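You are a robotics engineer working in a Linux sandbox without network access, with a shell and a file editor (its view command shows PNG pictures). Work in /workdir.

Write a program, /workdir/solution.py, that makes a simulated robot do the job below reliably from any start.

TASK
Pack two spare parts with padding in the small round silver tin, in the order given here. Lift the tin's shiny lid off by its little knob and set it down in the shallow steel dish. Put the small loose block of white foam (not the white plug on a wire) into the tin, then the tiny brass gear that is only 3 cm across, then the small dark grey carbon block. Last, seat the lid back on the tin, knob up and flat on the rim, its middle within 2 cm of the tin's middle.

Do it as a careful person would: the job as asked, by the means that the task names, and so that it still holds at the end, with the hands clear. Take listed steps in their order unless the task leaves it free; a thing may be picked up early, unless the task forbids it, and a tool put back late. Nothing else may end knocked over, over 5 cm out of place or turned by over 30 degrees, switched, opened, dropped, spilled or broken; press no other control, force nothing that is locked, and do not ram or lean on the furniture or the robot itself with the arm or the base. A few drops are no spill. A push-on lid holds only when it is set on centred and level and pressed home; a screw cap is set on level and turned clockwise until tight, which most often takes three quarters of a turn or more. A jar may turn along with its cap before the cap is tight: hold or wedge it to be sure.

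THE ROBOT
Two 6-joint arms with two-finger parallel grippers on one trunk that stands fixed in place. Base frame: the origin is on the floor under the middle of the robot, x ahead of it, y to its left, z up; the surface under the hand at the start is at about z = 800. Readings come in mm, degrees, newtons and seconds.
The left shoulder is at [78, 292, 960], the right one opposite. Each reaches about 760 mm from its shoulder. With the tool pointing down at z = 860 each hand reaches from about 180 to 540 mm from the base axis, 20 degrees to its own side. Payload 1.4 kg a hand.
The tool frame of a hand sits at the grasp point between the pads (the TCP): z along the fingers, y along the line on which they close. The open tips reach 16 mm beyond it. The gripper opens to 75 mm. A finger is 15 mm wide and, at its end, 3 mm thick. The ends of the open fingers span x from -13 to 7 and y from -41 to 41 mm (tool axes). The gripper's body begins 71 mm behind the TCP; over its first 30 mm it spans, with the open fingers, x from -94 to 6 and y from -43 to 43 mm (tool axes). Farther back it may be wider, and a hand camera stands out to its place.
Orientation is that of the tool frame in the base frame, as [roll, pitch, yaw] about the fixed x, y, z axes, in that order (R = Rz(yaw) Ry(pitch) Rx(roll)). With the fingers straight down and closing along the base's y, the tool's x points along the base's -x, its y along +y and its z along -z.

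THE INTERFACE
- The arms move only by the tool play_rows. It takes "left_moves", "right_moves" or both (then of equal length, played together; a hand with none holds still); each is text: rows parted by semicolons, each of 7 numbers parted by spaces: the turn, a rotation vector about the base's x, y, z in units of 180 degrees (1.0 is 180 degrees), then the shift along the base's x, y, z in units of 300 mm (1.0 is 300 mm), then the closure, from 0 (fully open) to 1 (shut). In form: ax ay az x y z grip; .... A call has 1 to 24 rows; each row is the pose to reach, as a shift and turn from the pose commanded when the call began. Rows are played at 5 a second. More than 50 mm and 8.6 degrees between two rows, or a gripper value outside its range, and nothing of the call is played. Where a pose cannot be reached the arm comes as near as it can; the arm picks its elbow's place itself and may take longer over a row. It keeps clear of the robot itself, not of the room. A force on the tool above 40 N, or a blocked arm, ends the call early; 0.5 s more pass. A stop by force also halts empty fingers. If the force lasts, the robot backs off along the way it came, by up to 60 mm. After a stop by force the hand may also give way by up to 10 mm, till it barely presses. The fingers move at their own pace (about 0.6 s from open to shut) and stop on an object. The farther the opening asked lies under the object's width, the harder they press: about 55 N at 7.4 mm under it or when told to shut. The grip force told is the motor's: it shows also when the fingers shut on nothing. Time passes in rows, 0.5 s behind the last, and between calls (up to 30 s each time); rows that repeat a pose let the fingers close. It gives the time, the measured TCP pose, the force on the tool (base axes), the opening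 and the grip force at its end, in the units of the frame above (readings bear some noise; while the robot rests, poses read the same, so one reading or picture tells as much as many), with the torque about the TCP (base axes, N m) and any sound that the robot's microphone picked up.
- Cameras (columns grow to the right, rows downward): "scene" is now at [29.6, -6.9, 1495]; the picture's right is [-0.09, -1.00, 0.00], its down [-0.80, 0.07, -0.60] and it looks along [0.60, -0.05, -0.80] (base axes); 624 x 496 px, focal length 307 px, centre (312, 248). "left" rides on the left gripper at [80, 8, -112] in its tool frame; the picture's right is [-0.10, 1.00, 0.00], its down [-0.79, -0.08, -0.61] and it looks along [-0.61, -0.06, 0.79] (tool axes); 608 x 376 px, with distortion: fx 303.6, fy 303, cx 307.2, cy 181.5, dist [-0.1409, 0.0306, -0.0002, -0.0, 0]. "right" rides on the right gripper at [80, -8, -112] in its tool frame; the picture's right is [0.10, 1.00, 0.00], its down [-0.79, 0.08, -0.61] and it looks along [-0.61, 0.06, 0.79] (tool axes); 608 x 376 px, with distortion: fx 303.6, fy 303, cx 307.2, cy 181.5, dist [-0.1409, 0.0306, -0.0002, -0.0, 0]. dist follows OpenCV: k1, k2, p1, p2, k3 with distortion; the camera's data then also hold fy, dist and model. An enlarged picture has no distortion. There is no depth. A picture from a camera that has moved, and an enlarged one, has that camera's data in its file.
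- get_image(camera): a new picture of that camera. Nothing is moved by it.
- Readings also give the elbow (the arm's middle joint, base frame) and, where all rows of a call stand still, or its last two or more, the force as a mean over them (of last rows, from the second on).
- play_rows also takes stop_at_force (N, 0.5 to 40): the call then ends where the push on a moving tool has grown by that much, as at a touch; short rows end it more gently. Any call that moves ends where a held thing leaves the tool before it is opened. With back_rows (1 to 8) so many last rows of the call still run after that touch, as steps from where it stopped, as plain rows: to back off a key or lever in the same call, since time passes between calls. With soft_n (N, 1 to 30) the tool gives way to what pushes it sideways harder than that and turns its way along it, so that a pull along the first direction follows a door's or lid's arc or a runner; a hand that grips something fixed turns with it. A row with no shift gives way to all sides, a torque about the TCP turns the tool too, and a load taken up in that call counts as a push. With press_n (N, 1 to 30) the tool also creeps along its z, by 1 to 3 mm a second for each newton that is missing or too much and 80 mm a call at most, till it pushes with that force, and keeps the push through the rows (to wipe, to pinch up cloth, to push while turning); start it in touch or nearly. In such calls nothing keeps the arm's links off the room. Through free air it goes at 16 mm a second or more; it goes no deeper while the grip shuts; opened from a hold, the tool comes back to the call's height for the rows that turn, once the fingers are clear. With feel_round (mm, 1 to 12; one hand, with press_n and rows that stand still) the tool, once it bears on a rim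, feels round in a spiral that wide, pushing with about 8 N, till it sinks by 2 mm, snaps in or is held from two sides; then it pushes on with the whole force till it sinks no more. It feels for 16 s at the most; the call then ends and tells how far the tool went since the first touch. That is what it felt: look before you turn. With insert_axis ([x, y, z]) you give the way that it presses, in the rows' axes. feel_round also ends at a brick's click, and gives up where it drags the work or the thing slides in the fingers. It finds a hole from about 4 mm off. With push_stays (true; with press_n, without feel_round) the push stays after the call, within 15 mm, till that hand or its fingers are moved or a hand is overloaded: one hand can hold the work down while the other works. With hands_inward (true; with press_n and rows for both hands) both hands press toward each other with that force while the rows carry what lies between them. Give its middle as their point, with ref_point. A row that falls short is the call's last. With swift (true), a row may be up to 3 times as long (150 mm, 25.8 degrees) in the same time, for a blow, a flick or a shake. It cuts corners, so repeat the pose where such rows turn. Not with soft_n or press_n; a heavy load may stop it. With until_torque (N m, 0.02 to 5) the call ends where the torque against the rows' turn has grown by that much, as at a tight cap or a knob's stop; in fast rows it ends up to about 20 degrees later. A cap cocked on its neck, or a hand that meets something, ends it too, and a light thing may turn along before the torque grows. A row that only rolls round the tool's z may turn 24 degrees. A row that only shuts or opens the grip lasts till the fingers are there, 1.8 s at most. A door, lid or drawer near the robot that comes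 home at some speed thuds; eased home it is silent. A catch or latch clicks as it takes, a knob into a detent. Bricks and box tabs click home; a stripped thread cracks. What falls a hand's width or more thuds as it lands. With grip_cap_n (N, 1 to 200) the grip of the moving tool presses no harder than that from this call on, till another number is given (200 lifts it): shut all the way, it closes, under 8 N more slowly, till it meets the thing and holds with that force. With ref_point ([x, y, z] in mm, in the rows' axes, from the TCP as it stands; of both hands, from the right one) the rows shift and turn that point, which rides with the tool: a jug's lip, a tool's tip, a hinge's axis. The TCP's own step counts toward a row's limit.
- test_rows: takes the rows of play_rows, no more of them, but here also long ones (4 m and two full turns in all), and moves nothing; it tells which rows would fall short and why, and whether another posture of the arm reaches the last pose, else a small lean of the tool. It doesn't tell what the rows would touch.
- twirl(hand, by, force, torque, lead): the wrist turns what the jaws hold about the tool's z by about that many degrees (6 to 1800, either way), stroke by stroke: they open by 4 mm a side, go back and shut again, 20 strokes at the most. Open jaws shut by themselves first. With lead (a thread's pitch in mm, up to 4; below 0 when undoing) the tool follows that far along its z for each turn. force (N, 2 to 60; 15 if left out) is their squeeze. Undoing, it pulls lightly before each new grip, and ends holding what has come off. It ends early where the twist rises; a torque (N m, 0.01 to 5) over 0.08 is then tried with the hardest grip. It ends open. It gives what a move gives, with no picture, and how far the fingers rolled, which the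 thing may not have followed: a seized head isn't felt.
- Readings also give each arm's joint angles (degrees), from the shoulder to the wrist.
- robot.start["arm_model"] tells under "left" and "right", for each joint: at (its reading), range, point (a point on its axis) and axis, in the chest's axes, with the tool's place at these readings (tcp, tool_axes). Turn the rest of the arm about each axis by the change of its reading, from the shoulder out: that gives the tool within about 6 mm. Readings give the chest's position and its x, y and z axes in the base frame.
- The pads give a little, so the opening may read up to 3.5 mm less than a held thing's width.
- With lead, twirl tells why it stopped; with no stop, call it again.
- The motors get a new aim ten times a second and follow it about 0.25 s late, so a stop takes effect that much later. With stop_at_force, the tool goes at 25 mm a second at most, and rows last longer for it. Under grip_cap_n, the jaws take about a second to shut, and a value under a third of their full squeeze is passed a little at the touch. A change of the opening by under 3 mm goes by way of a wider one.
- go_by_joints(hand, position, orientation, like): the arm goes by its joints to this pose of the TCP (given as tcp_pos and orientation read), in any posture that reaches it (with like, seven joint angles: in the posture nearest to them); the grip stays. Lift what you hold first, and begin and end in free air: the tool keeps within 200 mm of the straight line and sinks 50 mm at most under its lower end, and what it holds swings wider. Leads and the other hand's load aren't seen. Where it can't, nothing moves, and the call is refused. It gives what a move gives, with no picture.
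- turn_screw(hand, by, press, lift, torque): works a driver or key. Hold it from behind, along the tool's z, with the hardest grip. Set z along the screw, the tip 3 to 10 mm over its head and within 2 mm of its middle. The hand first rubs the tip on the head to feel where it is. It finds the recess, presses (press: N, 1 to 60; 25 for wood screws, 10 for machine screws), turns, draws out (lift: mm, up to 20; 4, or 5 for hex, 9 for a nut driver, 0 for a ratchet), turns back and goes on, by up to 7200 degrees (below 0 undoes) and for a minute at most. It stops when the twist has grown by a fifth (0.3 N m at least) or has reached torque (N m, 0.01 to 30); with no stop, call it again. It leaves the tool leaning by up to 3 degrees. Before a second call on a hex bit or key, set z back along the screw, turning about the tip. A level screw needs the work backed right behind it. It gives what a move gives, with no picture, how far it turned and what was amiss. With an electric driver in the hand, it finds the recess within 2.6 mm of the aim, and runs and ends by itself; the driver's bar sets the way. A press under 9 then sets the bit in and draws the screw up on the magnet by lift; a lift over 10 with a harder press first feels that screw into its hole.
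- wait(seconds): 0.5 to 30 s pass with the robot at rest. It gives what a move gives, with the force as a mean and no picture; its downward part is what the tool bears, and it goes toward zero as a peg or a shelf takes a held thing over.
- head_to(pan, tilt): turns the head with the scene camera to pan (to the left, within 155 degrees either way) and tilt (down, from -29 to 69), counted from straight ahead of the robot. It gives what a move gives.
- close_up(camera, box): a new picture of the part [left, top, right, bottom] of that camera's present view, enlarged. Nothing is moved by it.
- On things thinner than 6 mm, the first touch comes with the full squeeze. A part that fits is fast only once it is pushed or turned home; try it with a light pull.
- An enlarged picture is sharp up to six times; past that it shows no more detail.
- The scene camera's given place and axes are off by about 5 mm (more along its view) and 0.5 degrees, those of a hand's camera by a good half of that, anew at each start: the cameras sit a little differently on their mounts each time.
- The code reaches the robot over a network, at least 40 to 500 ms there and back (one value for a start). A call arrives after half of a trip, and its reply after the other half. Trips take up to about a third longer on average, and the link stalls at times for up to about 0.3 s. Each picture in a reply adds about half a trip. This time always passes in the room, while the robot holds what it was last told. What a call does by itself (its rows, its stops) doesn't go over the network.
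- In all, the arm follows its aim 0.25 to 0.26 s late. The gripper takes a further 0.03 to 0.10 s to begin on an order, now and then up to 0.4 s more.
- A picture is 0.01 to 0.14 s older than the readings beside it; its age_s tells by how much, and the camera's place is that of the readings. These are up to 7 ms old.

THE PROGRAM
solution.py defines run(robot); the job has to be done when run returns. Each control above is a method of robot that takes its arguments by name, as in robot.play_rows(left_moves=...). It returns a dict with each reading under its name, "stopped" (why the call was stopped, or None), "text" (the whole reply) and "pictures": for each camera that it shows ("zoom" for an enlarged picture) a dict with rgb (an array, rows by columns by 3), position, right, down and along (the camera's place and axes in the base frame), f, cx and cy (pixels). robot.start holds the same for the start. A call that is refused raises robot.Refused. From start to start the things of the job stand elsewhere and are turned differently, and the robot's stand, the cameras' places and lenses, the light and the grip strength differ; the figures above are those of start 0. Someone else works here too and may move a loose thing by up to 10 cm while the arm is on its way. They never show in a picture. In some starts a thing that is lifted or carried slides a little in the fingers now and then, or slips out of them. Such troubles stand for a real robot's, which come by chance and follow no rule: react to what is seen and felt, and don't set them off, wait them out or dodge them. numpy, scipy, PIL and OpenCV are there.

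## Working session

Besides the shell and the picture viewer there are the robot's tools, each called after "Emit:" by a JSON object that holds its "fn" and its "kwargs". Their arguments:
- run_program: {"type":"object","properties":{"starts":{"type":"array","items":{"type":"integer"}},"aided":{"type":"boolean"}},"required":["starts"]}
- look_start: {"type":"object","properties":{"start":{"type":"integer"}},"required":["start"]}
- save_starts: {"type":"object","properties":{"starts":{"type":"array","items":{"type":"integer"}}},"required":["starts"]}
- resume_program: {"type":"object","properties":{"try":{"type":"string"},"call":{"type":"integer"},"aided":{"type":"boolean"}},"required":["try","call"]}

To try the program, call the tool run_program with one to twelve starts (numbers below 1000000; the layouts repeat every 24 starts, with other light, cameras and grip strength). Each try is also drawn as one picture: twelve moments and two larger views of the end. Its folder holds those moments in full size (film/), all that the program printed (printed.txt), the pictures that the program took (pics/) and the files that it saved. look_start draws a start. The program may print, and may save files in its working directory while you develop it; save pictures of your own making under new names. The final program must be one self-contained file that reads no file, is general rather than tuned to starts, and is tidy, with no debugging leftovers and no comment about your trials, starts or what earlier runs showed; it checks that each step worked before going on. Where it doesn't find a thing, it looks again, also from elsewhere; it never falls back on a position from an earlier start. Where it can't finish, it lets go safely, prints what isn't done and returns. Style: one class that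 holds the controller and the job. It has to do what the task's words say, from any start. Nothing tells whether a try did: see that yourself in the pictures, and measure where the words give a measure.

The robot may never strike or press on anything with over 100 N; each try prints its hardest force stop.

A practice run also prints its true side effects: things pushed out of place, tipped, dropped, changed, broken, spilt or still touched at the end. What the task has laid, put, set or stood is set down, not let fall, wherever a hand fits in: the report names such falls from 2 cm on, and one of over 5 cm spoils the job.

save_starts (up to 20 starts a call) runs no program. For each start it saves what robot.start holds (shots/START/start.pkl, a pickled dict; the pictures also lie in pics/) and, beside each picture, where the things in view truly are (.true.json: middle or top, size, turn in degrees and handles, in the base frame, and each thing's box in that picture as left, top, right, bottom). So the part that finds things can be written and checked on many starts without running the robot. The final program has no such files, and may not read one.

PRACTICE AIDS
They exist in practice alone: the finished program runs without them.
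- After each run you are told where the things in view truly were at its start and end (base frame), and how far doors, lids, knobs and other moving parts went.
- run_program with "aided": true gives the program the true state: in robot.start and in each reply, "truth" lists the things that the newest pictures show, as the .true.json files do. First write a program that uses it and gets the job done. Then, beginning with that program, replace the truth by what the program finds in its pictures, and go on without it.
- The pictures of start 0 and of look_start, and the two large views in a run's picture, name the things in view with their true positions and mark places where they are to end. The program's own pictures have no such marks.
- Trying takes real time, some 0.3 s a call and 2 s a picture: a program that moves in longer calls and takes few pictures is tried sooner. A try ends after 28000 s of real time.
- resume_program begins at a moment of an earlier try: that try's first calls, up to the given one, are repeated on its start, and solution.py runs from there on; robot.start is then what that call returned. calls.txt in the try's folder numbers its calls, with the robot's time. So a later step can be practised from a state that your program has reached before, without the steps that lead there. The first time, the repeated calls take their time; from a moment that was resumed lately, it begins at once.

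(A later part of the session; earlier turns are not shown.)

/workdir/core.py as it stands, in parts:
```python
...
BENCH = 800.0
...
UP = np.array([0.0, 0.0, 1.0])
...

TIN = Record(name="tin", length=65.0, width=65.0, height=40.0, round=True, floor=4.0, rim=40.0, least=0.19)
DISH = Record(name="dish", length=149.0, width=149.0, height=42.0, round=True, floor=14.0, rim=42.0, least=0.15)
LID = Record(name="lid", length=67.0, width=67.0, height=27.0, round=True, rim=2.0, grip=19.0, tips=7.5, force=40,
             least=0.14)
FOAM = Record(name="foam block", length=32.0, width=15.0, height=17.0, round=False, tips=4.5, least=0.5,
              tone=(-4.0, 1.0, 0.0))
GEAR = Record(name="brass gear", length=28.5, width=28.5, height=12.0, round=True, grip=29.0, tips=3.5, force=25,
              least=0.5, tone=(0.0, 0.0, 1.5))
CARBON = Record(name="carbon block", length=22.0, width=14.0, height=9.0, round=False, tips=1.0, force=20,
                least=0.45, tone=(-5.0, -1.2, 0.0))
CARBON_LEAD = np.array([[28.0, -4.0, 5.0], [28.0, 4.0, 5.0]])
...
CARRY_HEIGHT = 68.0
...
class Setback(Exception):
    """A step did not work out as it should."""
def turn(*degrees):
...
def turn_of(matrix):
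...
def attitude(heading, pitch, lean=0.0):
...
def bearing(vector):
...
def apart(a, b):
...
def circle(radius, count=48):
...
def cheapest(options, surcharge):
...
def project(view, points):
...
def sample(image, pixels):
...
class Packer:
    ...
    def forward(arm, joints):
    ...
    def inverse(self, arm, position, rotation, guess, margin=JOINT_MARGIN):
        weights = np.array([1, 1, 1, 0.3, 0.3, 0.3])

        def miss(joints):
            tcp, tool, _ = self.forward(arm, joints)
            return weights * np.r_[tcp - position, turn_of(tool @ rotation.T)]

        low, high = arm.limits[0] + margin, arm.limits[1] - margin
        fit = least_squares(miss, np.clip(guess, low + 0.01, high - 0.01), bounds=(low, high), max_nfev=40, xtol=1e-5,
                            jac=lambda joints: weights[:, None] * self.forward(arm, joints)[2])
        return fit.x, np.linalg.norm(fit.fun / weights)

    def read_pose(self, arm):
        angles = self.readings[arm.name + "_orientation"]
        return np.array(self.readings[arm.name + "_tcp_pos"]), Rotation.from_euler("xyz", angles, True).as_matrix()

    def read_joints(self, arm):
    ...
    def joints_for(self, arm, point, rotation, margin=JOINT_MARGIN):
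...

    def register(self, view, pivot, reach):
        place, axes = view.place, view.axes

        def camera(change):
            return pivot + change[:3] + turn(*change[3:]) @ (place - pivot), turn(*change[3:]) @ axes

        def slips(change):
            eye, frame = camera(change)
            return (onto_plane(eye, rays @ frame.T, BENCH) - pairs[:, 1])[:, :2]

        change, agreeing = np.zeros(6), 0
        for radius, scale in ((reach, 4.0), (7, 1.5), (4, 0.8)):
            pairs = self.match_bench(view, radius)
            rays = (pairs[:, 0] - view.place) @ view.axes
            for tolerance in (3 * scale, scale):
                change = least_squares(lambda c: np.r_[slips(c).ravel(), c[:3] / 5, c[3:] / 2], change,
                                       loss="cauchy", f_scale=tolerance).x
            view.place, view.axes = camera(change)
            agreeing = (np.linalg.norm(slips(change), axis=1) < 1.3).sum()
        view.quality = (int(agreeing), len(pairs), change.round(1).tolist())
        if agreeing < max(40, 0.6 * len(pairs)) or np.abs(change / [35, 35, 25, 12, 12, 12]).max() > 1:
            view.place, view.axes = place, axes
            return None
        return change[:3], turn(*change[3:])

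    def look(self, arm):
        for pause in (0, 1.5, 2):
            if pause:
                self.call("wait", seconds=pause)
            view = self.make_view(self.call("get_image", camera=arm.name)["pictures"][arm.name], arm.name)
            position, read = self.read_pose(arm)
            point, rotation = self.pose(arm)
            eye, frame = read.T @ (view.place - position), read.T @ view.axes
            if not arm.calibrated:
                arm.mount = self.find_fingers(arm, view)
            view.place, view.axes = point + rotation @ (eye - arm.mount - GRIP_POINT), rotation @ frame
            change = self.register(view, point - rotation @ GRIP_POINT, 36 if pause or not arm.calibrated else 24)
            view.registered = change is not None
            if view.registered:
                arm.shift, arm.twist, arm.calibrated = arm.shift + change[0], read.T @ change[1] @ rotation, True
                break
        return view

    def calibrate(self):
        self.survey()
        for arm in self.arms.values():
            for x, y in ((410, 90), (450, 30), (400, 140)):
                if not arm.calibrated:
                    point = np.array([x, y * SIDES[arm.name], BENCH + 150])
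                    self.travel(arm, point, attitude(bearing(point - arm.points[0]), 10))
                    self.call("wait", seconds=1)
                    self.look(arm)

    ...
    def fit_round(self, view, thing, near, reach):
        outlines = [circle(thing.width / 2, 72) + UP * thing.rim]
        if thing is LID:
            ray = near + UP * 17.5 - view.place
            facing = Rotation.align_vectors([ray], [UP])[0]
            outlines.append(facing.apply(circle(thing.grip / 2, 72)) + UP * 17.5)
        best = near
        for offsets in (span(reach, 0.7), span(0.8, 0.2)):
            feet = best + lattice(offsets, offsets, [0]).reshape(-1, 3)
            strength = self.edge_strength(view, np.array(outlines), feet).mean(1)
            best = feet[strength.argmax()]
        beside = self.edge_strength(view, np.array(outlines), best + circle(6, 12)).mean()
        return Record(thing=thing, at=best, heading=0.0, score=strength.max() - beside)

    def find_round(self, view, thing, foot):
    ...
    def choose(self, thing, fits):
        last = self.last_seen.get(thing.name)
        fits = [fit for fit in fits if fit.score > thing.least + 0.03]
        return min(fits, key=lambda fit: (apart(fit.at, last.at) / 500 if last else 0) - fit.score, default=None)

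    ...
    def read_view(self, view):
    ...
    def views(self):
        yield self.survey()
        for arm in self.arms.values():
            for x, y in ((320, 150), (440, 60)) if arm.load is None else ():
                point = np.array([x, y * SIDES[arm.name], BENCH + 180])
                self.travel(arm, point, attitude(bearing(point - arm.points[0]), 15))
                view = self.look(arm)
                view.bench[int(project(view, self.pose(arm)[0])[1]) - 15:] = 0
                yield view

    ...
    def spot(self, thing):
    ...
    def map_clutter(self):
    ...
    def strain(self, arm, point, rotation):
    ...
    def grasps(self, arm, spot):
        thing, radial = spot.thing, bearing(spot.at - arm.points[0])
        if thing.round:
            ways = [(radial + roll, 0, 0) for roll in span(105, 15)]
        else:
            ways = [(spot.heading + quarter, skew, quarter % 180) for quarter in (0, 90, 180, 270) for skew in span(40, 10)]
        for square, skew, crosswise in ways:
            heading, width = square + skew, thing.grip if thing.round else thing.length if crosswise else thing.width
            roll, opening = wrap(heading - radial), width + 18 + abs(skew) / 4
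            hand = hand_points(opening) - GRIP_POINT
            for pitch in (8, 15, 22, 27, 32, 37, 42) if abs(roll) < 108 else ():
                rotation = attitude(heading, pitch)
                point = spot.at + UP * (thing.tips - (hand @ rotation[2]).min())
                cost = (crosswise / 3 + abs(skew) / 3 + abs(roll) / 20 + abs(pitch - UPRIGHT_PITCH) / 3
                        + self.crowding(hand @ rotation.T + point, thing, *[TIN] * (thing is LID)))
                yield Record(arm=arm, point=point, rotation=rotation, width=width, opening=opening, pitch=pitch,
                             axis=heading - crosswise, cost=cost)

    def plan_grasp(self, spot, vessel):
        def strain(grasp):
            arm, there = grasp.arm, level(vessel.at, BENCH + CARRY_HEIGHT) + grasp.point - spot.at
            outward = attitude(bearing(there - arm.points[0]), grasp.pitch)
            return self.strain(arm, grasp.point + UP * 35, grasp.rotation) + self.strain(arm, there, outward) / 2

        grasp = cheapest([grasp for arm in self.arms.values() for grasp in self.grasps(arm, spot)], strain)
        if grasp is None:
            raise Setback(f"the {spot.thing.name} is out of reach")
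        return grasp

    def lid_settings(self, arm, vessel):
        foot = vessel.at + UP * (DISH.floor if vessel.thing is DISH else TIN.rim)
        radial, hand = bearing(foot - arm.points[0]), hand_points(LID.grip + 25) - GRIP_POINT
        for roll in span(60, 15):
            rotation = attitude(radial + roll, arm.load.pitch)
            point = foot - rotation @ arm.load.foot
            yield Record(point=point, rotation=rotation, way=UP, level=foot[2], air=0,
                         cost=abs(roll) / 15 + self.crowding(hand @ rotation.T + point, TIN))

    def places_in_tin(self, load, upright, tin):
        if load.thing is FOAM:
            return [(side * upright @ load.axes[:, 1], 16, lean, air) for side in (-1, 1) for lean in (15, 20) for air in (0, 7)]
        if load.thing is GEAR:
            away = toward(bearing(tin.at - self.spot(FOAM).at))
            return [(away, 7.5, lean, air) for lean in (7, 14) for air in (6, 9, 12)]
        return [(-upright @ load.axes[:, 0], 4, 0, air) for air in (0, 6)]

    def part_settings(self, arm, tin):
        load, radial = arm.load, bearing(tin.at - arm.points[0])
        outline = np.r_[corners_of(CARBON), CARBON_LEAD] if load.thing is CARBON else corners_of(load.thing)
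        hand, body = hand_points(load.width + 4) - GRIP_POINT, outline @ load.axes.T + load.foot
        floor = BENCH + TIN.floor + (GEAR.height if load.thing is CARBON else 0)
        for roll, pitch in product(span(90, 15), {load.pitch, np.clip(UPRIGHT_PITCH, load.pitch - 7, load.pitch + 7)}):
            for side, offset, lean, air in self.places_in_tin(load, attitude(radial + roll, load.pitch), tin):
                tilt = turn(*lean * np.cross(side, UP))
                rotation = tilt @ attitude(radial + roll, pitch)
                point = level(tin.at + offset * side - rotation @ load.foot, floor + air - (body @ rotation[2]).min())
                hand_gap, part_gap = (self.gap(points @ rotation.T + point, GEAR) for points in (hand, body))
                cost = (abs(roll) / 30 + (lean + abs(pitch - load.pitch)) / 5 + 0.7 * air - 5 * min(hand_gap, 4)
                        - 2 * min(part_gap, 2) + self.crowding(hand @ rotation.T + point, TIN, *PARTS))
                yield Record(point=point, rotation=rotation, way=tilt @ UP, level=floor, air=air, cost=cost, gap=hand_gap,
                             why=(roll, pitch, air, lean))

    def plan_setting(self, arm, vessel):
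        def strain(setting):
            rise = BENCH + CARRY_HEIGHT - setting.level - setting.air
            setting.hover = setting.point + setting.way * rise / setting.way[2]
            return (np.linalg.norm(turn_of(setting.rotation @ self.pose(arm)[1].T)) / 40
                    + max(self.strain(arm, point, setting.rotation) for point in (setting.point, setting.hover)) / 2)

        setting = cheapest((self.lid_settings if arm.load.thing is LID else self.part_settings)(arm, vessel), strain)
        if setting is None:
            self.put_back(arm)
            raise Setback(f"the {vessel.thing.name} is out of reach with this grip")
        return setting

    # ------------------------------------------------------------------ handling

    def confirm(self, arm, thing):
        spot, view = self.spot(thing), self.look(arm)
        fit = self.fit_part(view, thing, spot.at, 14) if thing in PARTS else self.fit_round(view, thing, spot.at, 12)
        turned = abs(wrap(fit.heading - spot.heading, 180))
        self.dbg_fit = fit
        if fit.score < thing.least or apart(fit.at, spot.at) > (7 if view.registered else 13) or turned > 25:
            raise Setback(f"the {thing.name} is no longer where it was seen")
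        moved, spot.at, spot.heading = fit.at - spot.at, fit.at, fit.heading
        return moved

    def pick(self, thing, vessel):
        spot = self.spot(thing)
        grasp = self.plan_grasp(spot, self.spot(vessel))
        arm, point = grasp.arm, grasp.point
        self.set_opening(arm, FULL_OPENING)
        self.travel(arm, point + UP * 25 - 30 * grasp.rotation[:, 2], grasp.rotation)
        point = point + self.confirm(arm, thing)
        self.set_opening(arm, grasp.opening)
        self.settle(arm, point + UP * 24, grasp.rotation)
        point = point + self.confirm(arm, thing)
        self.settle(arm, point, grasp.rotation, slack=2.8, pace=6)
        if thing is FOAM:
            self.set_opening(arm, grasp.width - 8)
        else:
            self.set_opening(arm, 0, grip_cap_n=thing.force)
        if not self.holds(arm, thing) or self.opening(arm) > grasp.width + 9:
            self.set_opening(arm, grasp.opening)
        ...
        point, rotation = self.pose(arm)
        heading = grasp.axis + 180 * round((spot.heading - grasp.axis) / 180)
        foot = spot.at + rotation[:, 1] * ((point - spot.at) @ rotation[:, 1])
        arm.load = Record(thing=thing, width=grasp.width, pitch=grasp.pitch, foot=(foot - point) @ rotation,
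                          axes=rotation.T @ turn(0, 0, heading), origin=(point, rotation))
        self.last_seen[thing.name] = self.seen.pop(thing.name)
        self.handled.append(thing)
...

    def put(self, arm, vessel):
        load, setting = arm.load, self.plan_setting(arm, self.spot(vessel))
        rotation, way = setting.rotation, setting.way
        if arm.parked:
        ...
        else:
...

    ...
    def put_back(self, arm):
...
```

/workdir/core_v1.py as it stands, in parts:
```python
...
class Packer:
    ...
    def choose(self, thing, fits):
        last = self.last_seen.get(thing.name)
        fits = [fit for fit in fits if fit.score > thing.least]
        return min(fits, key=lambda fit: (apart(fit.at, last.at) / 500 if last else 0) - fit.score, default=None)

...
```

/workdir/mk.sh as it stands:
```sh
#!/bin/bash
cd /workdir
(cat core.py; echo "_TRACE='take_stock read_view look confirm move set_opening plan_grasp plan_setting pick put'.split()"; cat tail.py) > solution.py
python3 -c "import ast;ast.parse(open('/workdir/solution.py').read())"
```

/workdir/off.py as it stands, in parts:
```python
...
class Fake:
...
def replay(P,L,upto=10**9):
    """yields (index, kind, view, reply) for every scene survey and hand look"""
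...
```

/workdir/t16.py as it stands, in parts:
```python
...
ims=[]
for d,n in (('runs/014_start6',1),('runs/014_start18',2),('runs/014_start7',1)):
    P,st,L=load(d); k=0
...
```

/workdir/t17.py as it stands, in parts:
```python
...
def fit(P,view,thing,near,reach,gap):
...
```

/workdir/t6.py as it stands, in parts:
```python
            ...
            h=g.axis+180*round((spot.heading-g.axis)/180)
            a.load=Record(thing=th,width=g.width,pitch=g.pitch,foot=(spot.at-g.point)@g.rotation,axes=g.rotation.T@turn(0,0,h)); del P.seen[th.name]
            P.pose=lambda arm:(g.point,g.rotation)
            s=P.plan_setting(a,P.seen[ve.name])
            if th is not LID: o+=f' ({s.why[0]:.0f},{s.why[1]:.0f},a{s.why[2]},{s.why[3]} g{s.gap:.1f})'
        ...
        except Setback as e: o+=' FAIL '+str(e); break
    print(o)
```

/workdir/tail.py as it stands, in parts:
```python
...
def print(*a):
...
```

```bash
cd /workdir && cp core.py core_v2.py && python3 - <<'E'
s=open('core.py').read()
def rep(a,b):
    global s
    assert s.count(a)==1,(s.count(a),a)
    s=s.replace(a,b)
rep("rim=40.0, least=0.19)","rim=40.0, least=0.22)")
rep("rim=42.0, least=0.15)","rim=42.0, least=0.18)")
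rep("             least=0.14)","             least=0.17)")
rep("tips=4.5, least=0.5,","tips=4.5, least=0.53,")
rep("              least=0.5, tone=(0.0, 0.0, 1.5))","              least=0.53, tone=(0.0, 0.0, 1.5))")
rep("least=0.45, tone","least=0.48, tone")
rep("fit.score > thing.least + 0.03]","fit.score > thing.least]")
rep("""        if fit.score < thing.least or apart(fit.at, spot.at) > (7 if view.registered else 13) or turned > 25:
""","""        slack = 7 + thing.width / 30 if view.registered else 13
        if fit.score < thing.least - 0.07 or apart(fit.at, spot.at) > slack or turned > 25:
""")
rep("""        return Record(thing=thing, at=best, heading=0.0, score=strength.max() - beside)
""","""        bare = sample(view.bench, project(view, best + circle(thing.width / 2 - 4)[None] + UP * thing.rim)).mean()
        return Record(thing=thing, at=best, heading=0.0, score=strength.max() - beside - max(bare - 0.15, 0))
""")
rep("for radius, scale in ((reach, 4.0), (7, 1.5), (4, 0.8)):","for radius, scale in ((60, 4.0), (24, 3.0), (9, 1.5), (4, 0.8))[not wide:]:")
rep("def register(self, view, pivot, reach):","def register(self, view, pivot, wide):")
rep("36 if pause or not arm.calibrated else 24)","pause or not arm.calibrated)")
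rep("[35, 35, 25, 12, 12, 12]","[40, 40, 30, 12, 12, 12]")
rep("((410, 90), (450, 30), (400, 140))","((410, 90), (370, 40), (400, 140))")
rep("((320, 150), (440, 60))","((320, 150), (400, 80))")
# planning
rep("""                yield Record(arm=arm, point=point, rotation=rotation, width=width, opening=opening, pitch=pitch,
                             axis=heading - crosswise, cost=cost)
""","""                yield Record(arm=arm, point=point, rotation=rotation, width=width, opening=opening, pitch=pitch,
                             axis=heading - crosswise, cost=cost)

    @staticmethod
    def load_of(grasp, spot, point, rotation):
        heading = grasp.axis + 180 * round((spot.heading - grasp.axis) / 180)
        foot = spot.at + rotation[:, 1] * ((point - spot.at) @ rotation[:, 1])
        return Record(thing=spot.thing, width=grasp.width, pitch=grasp.pitch, foot=(foot - point) @ rotation,
                      axes=rotation.T @ turn(0, 0, heading), origin=(point, rotation))
""")
a=s.index("    def plan_grasp(");b=s.index("    def lid_settings(")
s=s[:a]+'''    def plan_grasp(self, spot, vessel):
        def surcharge(grasp):
            cost = self.strain(grasp.arm, grasp.point + UP * 35, grasp.rotation)
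            kind = grasp.arm.name, grasp.pitch, grasp.width
            if cost < np.inf and kind not in settings:
                settings[kind] = self.plan_setting(grasp.arm, self.load_of(grasp, spot, grasp.point, grasp.rotation), vessel)
            return cost + settings[kind].cost / 2 if settings.get(kind) else np.inf

        settings = {}
        grasp = cheapest([grasp for arm in self.arms.values() for grasp in self.grasps(arm, spot)], surcharge)
        if grasp is None:
            raise Setback(f"the {spot.thing.name} cannot be brought to the {vessel.thing.name}")
        return grasp

'''+s[b:]
rep("def lid_settings(self, arm, vessel):","def lid_settings(self, arm, load, vessel):")
rep("attitude(radial + roll, arm.load.pitch)","attitude(radial + roll, load.pitch)")
rep("foot - rotation @ arm.load.foot","foot - rotation @ load.foot")
rep("for lean in (7, 14) for air","for lean in (0, 7, 14) for air")
rep("""    def part_settings(self, arm, tin):
        load, radial = arm.load, bearing(tin.at - arm.points[0])
""","""    def part_settings(self, arm, load, tin):
        radial = bearing(tin.at - arm.points[0])
""")
rep("""0.7 * air - 5 * min(hand_gap, 4)
                        - 2 * min(part_gap, 2) + self""","""0.7 * air + 5 * max(4 - hand_gap, 0)
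                        + 2 * max(2 - part_gap, 0) + self""")
a=s.index("    def plan_setting(");b=s.index("    # ------------------------------------------------------------------ handling")
s=s[:a]+'''    def plan_setting(self, arm, load, vessel):
        def surcharge(setting):
            rise = BENCH + CARRY_HEIGHT - setting.level - setting.air
            setting.hover = setting.point + setting.way * rise / setting.way[2]
            return (np.linalg.norm(turn_of(setting.rotation @ load.origin[1].T)) / 40
                    + max(self.strain(arm, point, setting.rotation) for point in (setting.point, setting.hover)) / 2)

        return cheapest((self.lid_settings if load.thing is LID else self.part_settings)(arm, load, vessel), surcharge)

'''+s[b:]
rep("""        heading = grasp.axis + 180 * round((spot.heading - grasp.axis) / 180)
        foot = spot.at + rotation[:, 1] * ((point - spot.at) @ rotation[:, 1])
        arm.load = Record(thing=thing, width=grasp.width, pitch=grasp.pitch, foot=(foot - point) @ rotation,
                          axes=rotation.T @ turn(0, 0, heading), origin=(point, rotation))
        self.last_seen""","""        arm.load = self.load_of(grasp, spot, point, rotation)
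        self.last_seen""")
rep("""        load, setting = arm.load, self.plan_setting(arm, self.spot(vessel))
""","""        load, setting = arm.load, self.plan_setting(arm, arm.load, self.spot(vessel))
        if setting is None:
            self.put_back(arm)
            raise Setback(f"the {vessel.name} is out of reach with this grip")
""")
open('core.py','w').write(s)
t=open('t6.py').read()
t=t.replace("s=P.plan_setting(a,P.seen[ve.name])","s=P.plan_setting(a,a.load,P.seen[ve.name]); o+=f' e{P.joints_for(a,s.point,s.rotation)[0][2]:.0f}'")
t=t.replace("a.load=Record(thing=th,width=g.width,pitch=g.pitch,foot=(spot.at-g.point)@g.rotation,axes=g.rotation.T@turn(0,0,h))","a.load=P.load_of(g,spot,g.point,g.rotation)")
t=t.replace("    print(o)","    print(o,f'{time.time()-t0:.0f}s',flush=True)")
open('t6.py','w').write(t)
E
sed -i 's/ plan_setting pick/ pick/' mk.sh
cat > t19.py <<'E'
from off import *
import time
P,st,L=load('runs/014_start18')
for i,kind,v,r in replay(P,L,92):
    pass
for i,kind,v,r in replay(P,L[89:],5):
    print(i,kind); P.seen=P.read_view(v); P.map_clutter()
for a in P.arms.values(): print(a.shift,turn_of(a.twist))
t=time.time()
g=P.plan_grasp(P.seen[GEAR.name],P.seen['tin']); print(g.arm.name,g.pitch,g.cost,time.time()-t)
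s=P.plan_setting(g.arm,P.load_of(g,P.seen[GEAR.name],g.point,g.rotation),P.seen['tin']); print(s.why,s.gap,s.cost,P.joints_for(g.arm,s.point,s.rotation),P.joints_for(g.arm,s.hover,s.rotation))
E
python3 t19.py; (python3 t6.py 0 1 2 3 4 5 6 7 8 9 10 11 > a.txt & python3 t6.py 12 13 14 15 16 17 18 19 20 21 22 23 > b.txt; wait); cat a.txt b.txt
```

```text
3 scene
[-0.54 -2.21  3.14] [-0.37 -1.72  2.52]
[  2.84 -21.37  -6.62] [ 0.09  7.23 -1.26]
left 37 15.953733233432008 58.22479867935181
(np.int64(0), 37, 12, 14) 3.293837156792974 21.907466466864015 (array([42.  , 52.52, 61.44, 43.91, 94.15,  1.04]), np.float64(6.052510615410441e-13)) (array([42.47, 55.91, 43.3 , 58.69, 94.33,  1.48]), np.float64(1.3050006317725628e-08))
Still running in the background as job /tmp/bash_jobs.1000/07079f3aac9a (pid 4265).
```

```bash
cd /workdir && cat a.txt b.txt; kill -- -$(cat /tmp/bash_jobs.1000/07079f3aac9a/pid); python3 - <<'E'
s=open('core.py').read()
a=s.index("        weights = np.array([1, 1, 1, 0.3, 0.3, 0.3])");b=s.index("    def read_pose")
s=s[:a]+'''        weights = np.array([1, 1, 1, 0.3, 0.3, 0.3])
        low, high = arm.limits[0] + margin, arm.limits[1] - margin
        joints = np.clip(guess, low, high)
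        for _ in range(25):
            tcp, tool, jacobian = self.forward(arm, joints)
            miss, jacobian = np.r_[position - tcp, turn_of(rotation @ tool.T)], weights[:, None] * jacobian
            pull = jacobian.T @ (weights * miss)
            free = np.where(pull > 0, joints < high, joints > low)
            step = np.linalg.solve((jacobian * free).T @ (jacobian * free) + 1e-3 * np.eye(6), pull * free)
            if np.abs(step).max() < 0.003:
                break
            joints = np.clip(joints + step * min(1, 25 / np.abs(step).max()), low, high)
        return joints, np.linalg.norm(miss)

'''+s[b:]
open('core.py','w').write(s)
E
cat > t20.py <<'E'
from off import *
import core_v2,time
st=pickle.load(open('shots/0/start.pkl','rb')); P=Packer(Fake(st)); Q=core_v2.Packer(Fake(st))
rng=np.random.default_rng(0); T=np.zeros(2); bad=0; n=0
for k in range(400):
    p=np.array([rng.uniform(280,620),rng.uniform(-200,340),rng.uniform(810,1040)]); R=attitude(bearing(p-P.arms['left'].points[0])+rng.uniform(-100,100),rng.uniform(0,45),rng.uniform(-15,15))
    t=time.time(); a,m=P.joints_for(P.arms['left'],p,R); T[0]+=time.time()-t
    t=time.time(); b,mm=Q.joints_for(Q.arms['left'],p,R); T[1]+=time.time()-t
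    n+=mm<1
    if (m<1)!=(mm<1) or np.abs(a-b).max()>0.5: bad+=1; print(p,a,b,round(m,2),round(mm,2)) if bad<8 else 0
print(T,bad,n)
E
python3 t20.py
```

```text
 0 [410.   0.] | r r0 o18 e95 p27 w19 c2 e58 | l r-6 o18 e59 p22 w15 c4 e91 (0,22,a0,20 g3.3) | l r0 o18 e129 p22 w29 c7 e67 (90,22,a9,7 g3.7) | l r71 o18 e81 p22 w14 c7 e68 (90,22,a0,0 g6.2) | r r0 o18 e58 p27 w19 c2 e95 32s
 1 [410. -50.] | r r0 o18 e98 p22 w19 c0 e58 | l r-3 o18 e60 p32 w15 c7 e83 (0,25,a0,20 g3.7) | r r0 o18 e115 p22 w29 c5 e108 (0,22,a12,7 g4.1) | r r4 o18 e65 p32 w14 c7 e105 (0,25,a6,0 g3.7) | r r0 o18 e58 p22 w19 c0 e98 37s
 2 [410.   0.] | r r0 o18 e95 p27 w19 c2 e58 | l r-6 o18 e59 p22 w15 c4 e91 (0,22,a0,20 g3.3) | r r0 o18 e103 p22 w29 c5 e99 (0,22,a12,7 g4.1) | l r-47 o18 e120 p22 w14 c7 e69 (90,22,a0,0 g6.2) | r r0 o18 e58 p27 w19 c2 e95 37s
 3 [410.   0.] | r r0 o18 e95 p27 w19 c2 e58 | l r-6 o18 e59 p22 w15 c4 e91 (0,22,a0,20 g3.3) | l r0 o18 e104 p22 w29 c7 e69 (90,22,a9,14 g4.8) | l r6 o18 e80 p22 w14 c5 e68 (-90,22,a0,0 g6.2) | r r0 o18 e58 p27 w19 c2 e95 34s
 4 [410.   0.] | r r0 o18 e95 p27 w19 c2 e58 | l r-6 o18 e59 p22 w15 c4 e91 (0,22,a0,20 g3.3) | l r0 o18 e108 p22 w29 c7 e69 (90,22,a9,14 g4.8) | l r27 o18 e88 p32 w14 c9 e96 (45,32,a6,0 g5.7) | r r0 o18 e58 p27 w19 c2 e95 38s
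 5 [460.   0.] | l r0 o18 e98 p37 w19 c6 e54 | l r-10 o18 e53 p27 w15 c6 e76 (0,22,a0,20 g4.4) | l r0 o18 e128 p22 w29 c8 e54 (75,22,a12,7 g3.8) | l r53 o23 e51 p37 w14 c21 e90 (0,30,a6,0 g3.6) | l r0 o18 e54 p37 w19 c6 e98 73s
 6 [410.   0.] | r r0 o18 e95 p27 w19 c2 e58 | l r-6 o18 e58 p22 w15 c4 e91 (0,22,a0,20 g3.3) | r r0 o18 e65 p22 w29 c5 e68 (0,22,a9,14 g4.8) | l r13 o23 e59 p27 w14 c13 e67 (90,27,a0,0 g5.3) | r r0 o18 e58 p27 w19 c2 e95 33s
 7 [410. -50.] | r r0 o18 e98 p22 w19 c0 e58 | l r-3 o18 e61 p32 w15 c7 e83 (0,25,a0,20 g3.7) | r r0 o18 e75 p22 w29 c5 e108 (0,22,a12,7 g4.1) | r r-4 o18 e57 p27 w14 c6 e101 (0,22,a6,0 g3.3) | r r0 o18 e58 p22 w19 c0 e98 44s
 8 [360. -50.] | r r0 o18 e109 p22 w19 c0 e79 | l r2 o18 e62 p27 w15 c5 e91 (0,22,a0,20 g4.4) | r r0 o18 e89 p22 w29 c5 e120 (0,22,a9,7 g3.7) | l r40 o18 e91 p22 w14 c7 e68 (-90,22,a0,0 g5.8) | r r0 o18 e79 p22 w19 c0 e109 33s
 9 [410.   0.] | r r0 o18 e95 p27 w19 c2 e58 | l r-6 o18 e59 p22 w15 c4 e91 (0,22,a0,20 g3.3) | r r15 o18 e74 p22 w29 c6 e68 (0,22,a9,14 g4.8) | l r62 o18 e98 p22 w14 c6 e68 (90,22,a0,0 g6.1) | r r0 o18 e58 p27 w19 c2 e95 29s
10 [410. -50.] | r r0 o18 e98 p22 w19 c0 e58 | l r-3 o18 e61 p32 w15 c7 e83 (0,25,a0,20 g3.7) | r r0 o18 e92 p22 w29 c5 e108 (0,22,a12,7 g4.1) | l r48 o18 e107 p22 w14 c8 e72 (-45,22,a6,0 g6.1) | r r0 o18 e58 p22 w19 c0 e98 48s
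11 [410. -50.] | r r0 o18 e98 p22 w19 c0 e58 | l r-3 o18 e61 p32 w15 c7 e83 (0,25,a0,20 g3.7) | r r0 o18 e125 p27 w29 c6 e115 (0,27,a9,7 g4.0) | l r35 o18 e66 p22 w14 c6 e58 (75,22,a0,0 g3.7) | r r0 o18 e58 p22 w19 c0 e98 33s
12 [410. -50.] | r r0 o18 e98 p22 w19 c0 e58 | l r-3 o18 e61 p32 w15 c7 e83 (0,25,a0,20 g3.7) | l r0 o18 e98 p22 w29 c8 e57 (75,22,a12,7 g3.8) | l r-45 o18 e114 p22 w14 c7 e57 (-75,22,a6,0 g5.7) | r r0 o18 e58 p22 w19 c0 e98 44s
13 [360.  50.] | l r0 o18 e109 p22 w19 c0 e66 | l r-4 o18 e89 p22 w15 c4 e113 (0,22,a0,20 g3.3) | r r0 o18 e53 p27 w29 c7 e106 (0,27,a9,7 g4.4) | l r-83 o18 e100 p22 w14 c8 e95 (-90,22,a0,0 g6.1) | l r0 o18 e66 p22 w19 c0 e109 25s
14 [410.   0.] | l r0 o18 e95 p27 w19 c2 e54 | l r-6 o18 e58 p22 w15 c4 e91 (0,22,a0,20 g3.3) | r r0 o18 e69 p22 w29 c5 e68 (0,22,a9,14 g4.8) | l r61 o18 e60 p22 w14 c8 e74 (75,22,a6,0 g6.1) | l r0 o18 e54 p27 w19 c3 e95 36s
15 [410. -50.] | r r0 o18 e105 p27 w19 c3 e52 | l r-3 o18 e61 p32 w15 c7 e83 (0,25,a0,20 g3.7) | r r0 o18 e63 p22 w29 c5 e108 (0,22,a12,7 g4.1) | l r0 o18 e93 p22 w14 c5 e58 (75,22,a0,0 g3.7) | r r0 o18 e65 p32 w19 c3 e111 41s
16 [460. -50.] | r r0 o18 e99 p32 w19 c4 e58 | r r-77 o18 e103 p22 w15 c9 e87 (0,22,a0,20 g3.3) | l r0 o18 e89 p22 w29 c6 e73 (-15,22,a9,7 g3.7) | l r17 o18 e62 p27 w14 c5 e58 (-15,22,a0,0 g7.0) | r r0 o18 e58 p32 w19 c3 e99 42s
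17 [460.   0.] | r r0 o18 e98 p37 w19 c5 e59 | l r-10 o18 e53 p27 w15 c6 e76 (0,22,a0,20 g4.4) | r r0 o18 e52 p27 w29 c7 e93 (15,27,a9,7 g4.4) | r r37 o18 e79 p22 w14 c4 e74 (15,22,a0,0 g6.1) | r r0 o18 e59 p37 w19 c5 e98 62s
18 [460. -50.] | r r0 o18 e99 p32 w19 c5 e54 | r r-77 o18 e103 p22 w15 c9 e88 (0,22,a0,20 g3.3) | l r0 o18 e114 p32 w29 c11 e55 (0,32,a12,14 g4.2) | l r55 o18 e80 p22 w14 c6 e63 (-15,22,a0,0 g5.8) | r r0 o18 e54 p32 w19 c4 e99 85s
19 [460.   0.] | r r0 o18 e98 p37 w19 c5 e59 | l r-10 o18 e53 p27 w15 c6 e76 (0,22,a0,20 g4.4) | l r0 o18 e82 p22 w29 c8 e54 (75,22,a12,7 g3.8) | l r-25 o18 e88 p22 w14 c5 e69 (-45,22,a6,0 g6.1) | r r0 o18 e59 p37 w19 c5 e98 54s
20 [360. -50.] | r r0 o18 e109 p22 w19 c0 e79 | l r2 o18 e62 p27 w15 c5 e91 (0,22,a0,20 g4.4) | r r0 o18 e86 p22 w29 c5 e120 (0,22,a9,7 g3.7) | r r-34 o18 e61 p27 w14 c5 e111 (0,22,a0,0 g7.2) | r r0 o18 e79 p22 w19 c0 e109 31s
21 [410.   0.] | r r0 o18 e95 p27 w19 c2 e58 | l r-6 o18 e59 p22 w15 c4 e91 (0,22,a0,20 g3.3) | l r0 o18 e136 p22 w29 c7 e67 (90,22,a9,7 g3.7) | l r-32 o18 e69 p22 w14 c6 e69 (90,22,a0,0 g6.2) | r r0 o18 e58 p27 w19 c2 e95 35s
22 [360. -50.] | r r0 o18 e109 p22 w19 c0 e77 | l r2 o18 e62 p27 w15 c5 e91 (0,22,a0,20 g4.4) | r r0 o18 e76 p22 w29 c5 e120 (0,22,a9,7 g3.7) | l r-45 o18 e104 p22 w14 c6 e68 (-90,22,a0,0 g5.8) | r r0 o18 e77 p22 w19 c0 e109 27s
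[496.57 -54.32 819.42] [  31.17   78.3    28.     82.28   51.69 -107.09] [  31.2    72.33   28.     74.3    51.73 -106.17] 7.23 3.29
[ 571.52 -181.86  977.82] [ 37.6   60.48  28.    34.55  56.99 -47.88] [ 37.4   64.89  28.    25.03  56.61 -45.38] 173.04 38.25
[ 489.23    7.19 1039.36] [ 40.18  58.44  28.    85.   120.85  94.1 ] [ 40.55  46.07  28.    84.46 122.05  92.07] 28.97 28.99
[482.06 -17.53 900.07] [ 35.96  60.27  28.    84.06 100.48  76.82] [ 35.96  60.94  28.    80.93 100.46  76.76] 115.16 11.41
[417.55 -92.8  830.87] [49.32 71.22 28.   73.15 98.85 16.17] [49.33 69.05 28.   70.4  98.84 16.11] 1.44 1.17
[602.64  48.42 984.28] [27.65 65.2  28.   75.4  98.66 -3.41] [27.66 54.81 28.   56.77 98.56 -3.95] 33.05 16.48
[595.32 322.68 813.38] [  7.92  86.36  28.    85.   135.46  76.7 ] [  7.96  73.99  28.    74.46 135.46  74.11] 18.03 7.49
[ 5.15 12.52] 160 222
```

```bash
cd /workdir && python3 - <<'E'
s=open('core.py').read(); o=open('core_v2.py').read()
k="        weights = np.array([1, 1, 1, 0.3, 0.3, 0.3])"
s=s[:s.index(k)]+o[o.index(k):o.index("    def read_pose")]+s[s.index("    def read_pose"):]
open('core.py','w').write(s)
E
python3 -m cProfile -s cumtime t6.py 18 | head -32 | cut -c1-150
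```

```text
18 [460. -50.] | r r0 o18 e99 p32 w19 c5 e54 | r r-77 o18 e103 p22 w15 c9 e88 (0,22,a0,20 g3.3) | l r0 o18 e114 p32 w29 c11 e55 (0,32,a12,14 g4.2) | l
         18277448 function calls (18193008 primitive calls) in 111.428 seconds

   Ordered by: cumulative time

   ncalls  tottime  percall  cumtime  percall filename:lineno(function)
    512/1    0.016    0.000  111.493  111.493 {built-in method builtins.exec}
        1    0.012    0.012  111.493  111.493 t6.py:1(<module>)
    42/10    0.023    0.001  103.386   10.339 core.py:106(cheapest)
        5    0.005    0.001  100.919   20.184 core.py:729(plan_grasp)
      370    0.012    0.000   95.537    0.258 core.py:730(surcharge)
     2794    0.151    0.000   83.440    0.030 core.py:216(inverse)
     1392    0.048    0.000   83.218    0.060 core.py:699(strain)
     2794    0.106    0.000   83.077    0.030 _util.py:684(inner)
     2794    0.416    0.000   82.953    0.030 least_squares.py:266(least_squares)
       37    0.001    0.000   81.637    2.206 core.py:776(plan_setting)
     2794    0.073    0.000   74.812    0.027 trf.py:113(trf)
     2794    3.774    0.001   74.703    0.027 trf.py:206(trf_bounds)
     1402    0.095    0.000   70.428    0.050 core.py:240(joints_for)
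      511    0.034    0.000   61.787    0.121 core.py:777(surcharge)
88948/34284    0.101    0.000   61.544    0.002 {built-in method builtins.max}
     1533    0.008    0.000   61.501    0.040 core.py:781(<genexpr>)
    50127    0.370    0.000   51.318    0.001 least_squares.py:262(__call__)
    28153    0.246    0.000   37.416    0.001 _differentiable_functions.py:696(_update_fun)
    25359    0.330    0.000   36.830    0.001 _differentiable_functions.py:413(__call__)
    25359    1.135    0.000   36.175    0.001 core.py:219(miss)
    25359    0.196    0.000   35.970    0.001 _differentiable_functions.py:732(fun)
    50127   14.741    0.000   29.872    0.001 core.py:204(forward)
163885/150430    0.454    0.000   20.218    0.000 {built-in method builtins.sorted}
     4510    1.003    0.000   19.472    0.004 core.py:760(part_settings)
    25870    5.758    0.000   18.036    0.001 core.py:48(turn_of)
    24768    0.208    0.000   15.738    0.001 _differentiable_functions.py:739(jac)
```

```bash
cd /workdir && ./mk.sh
```

```text
(no output)
```

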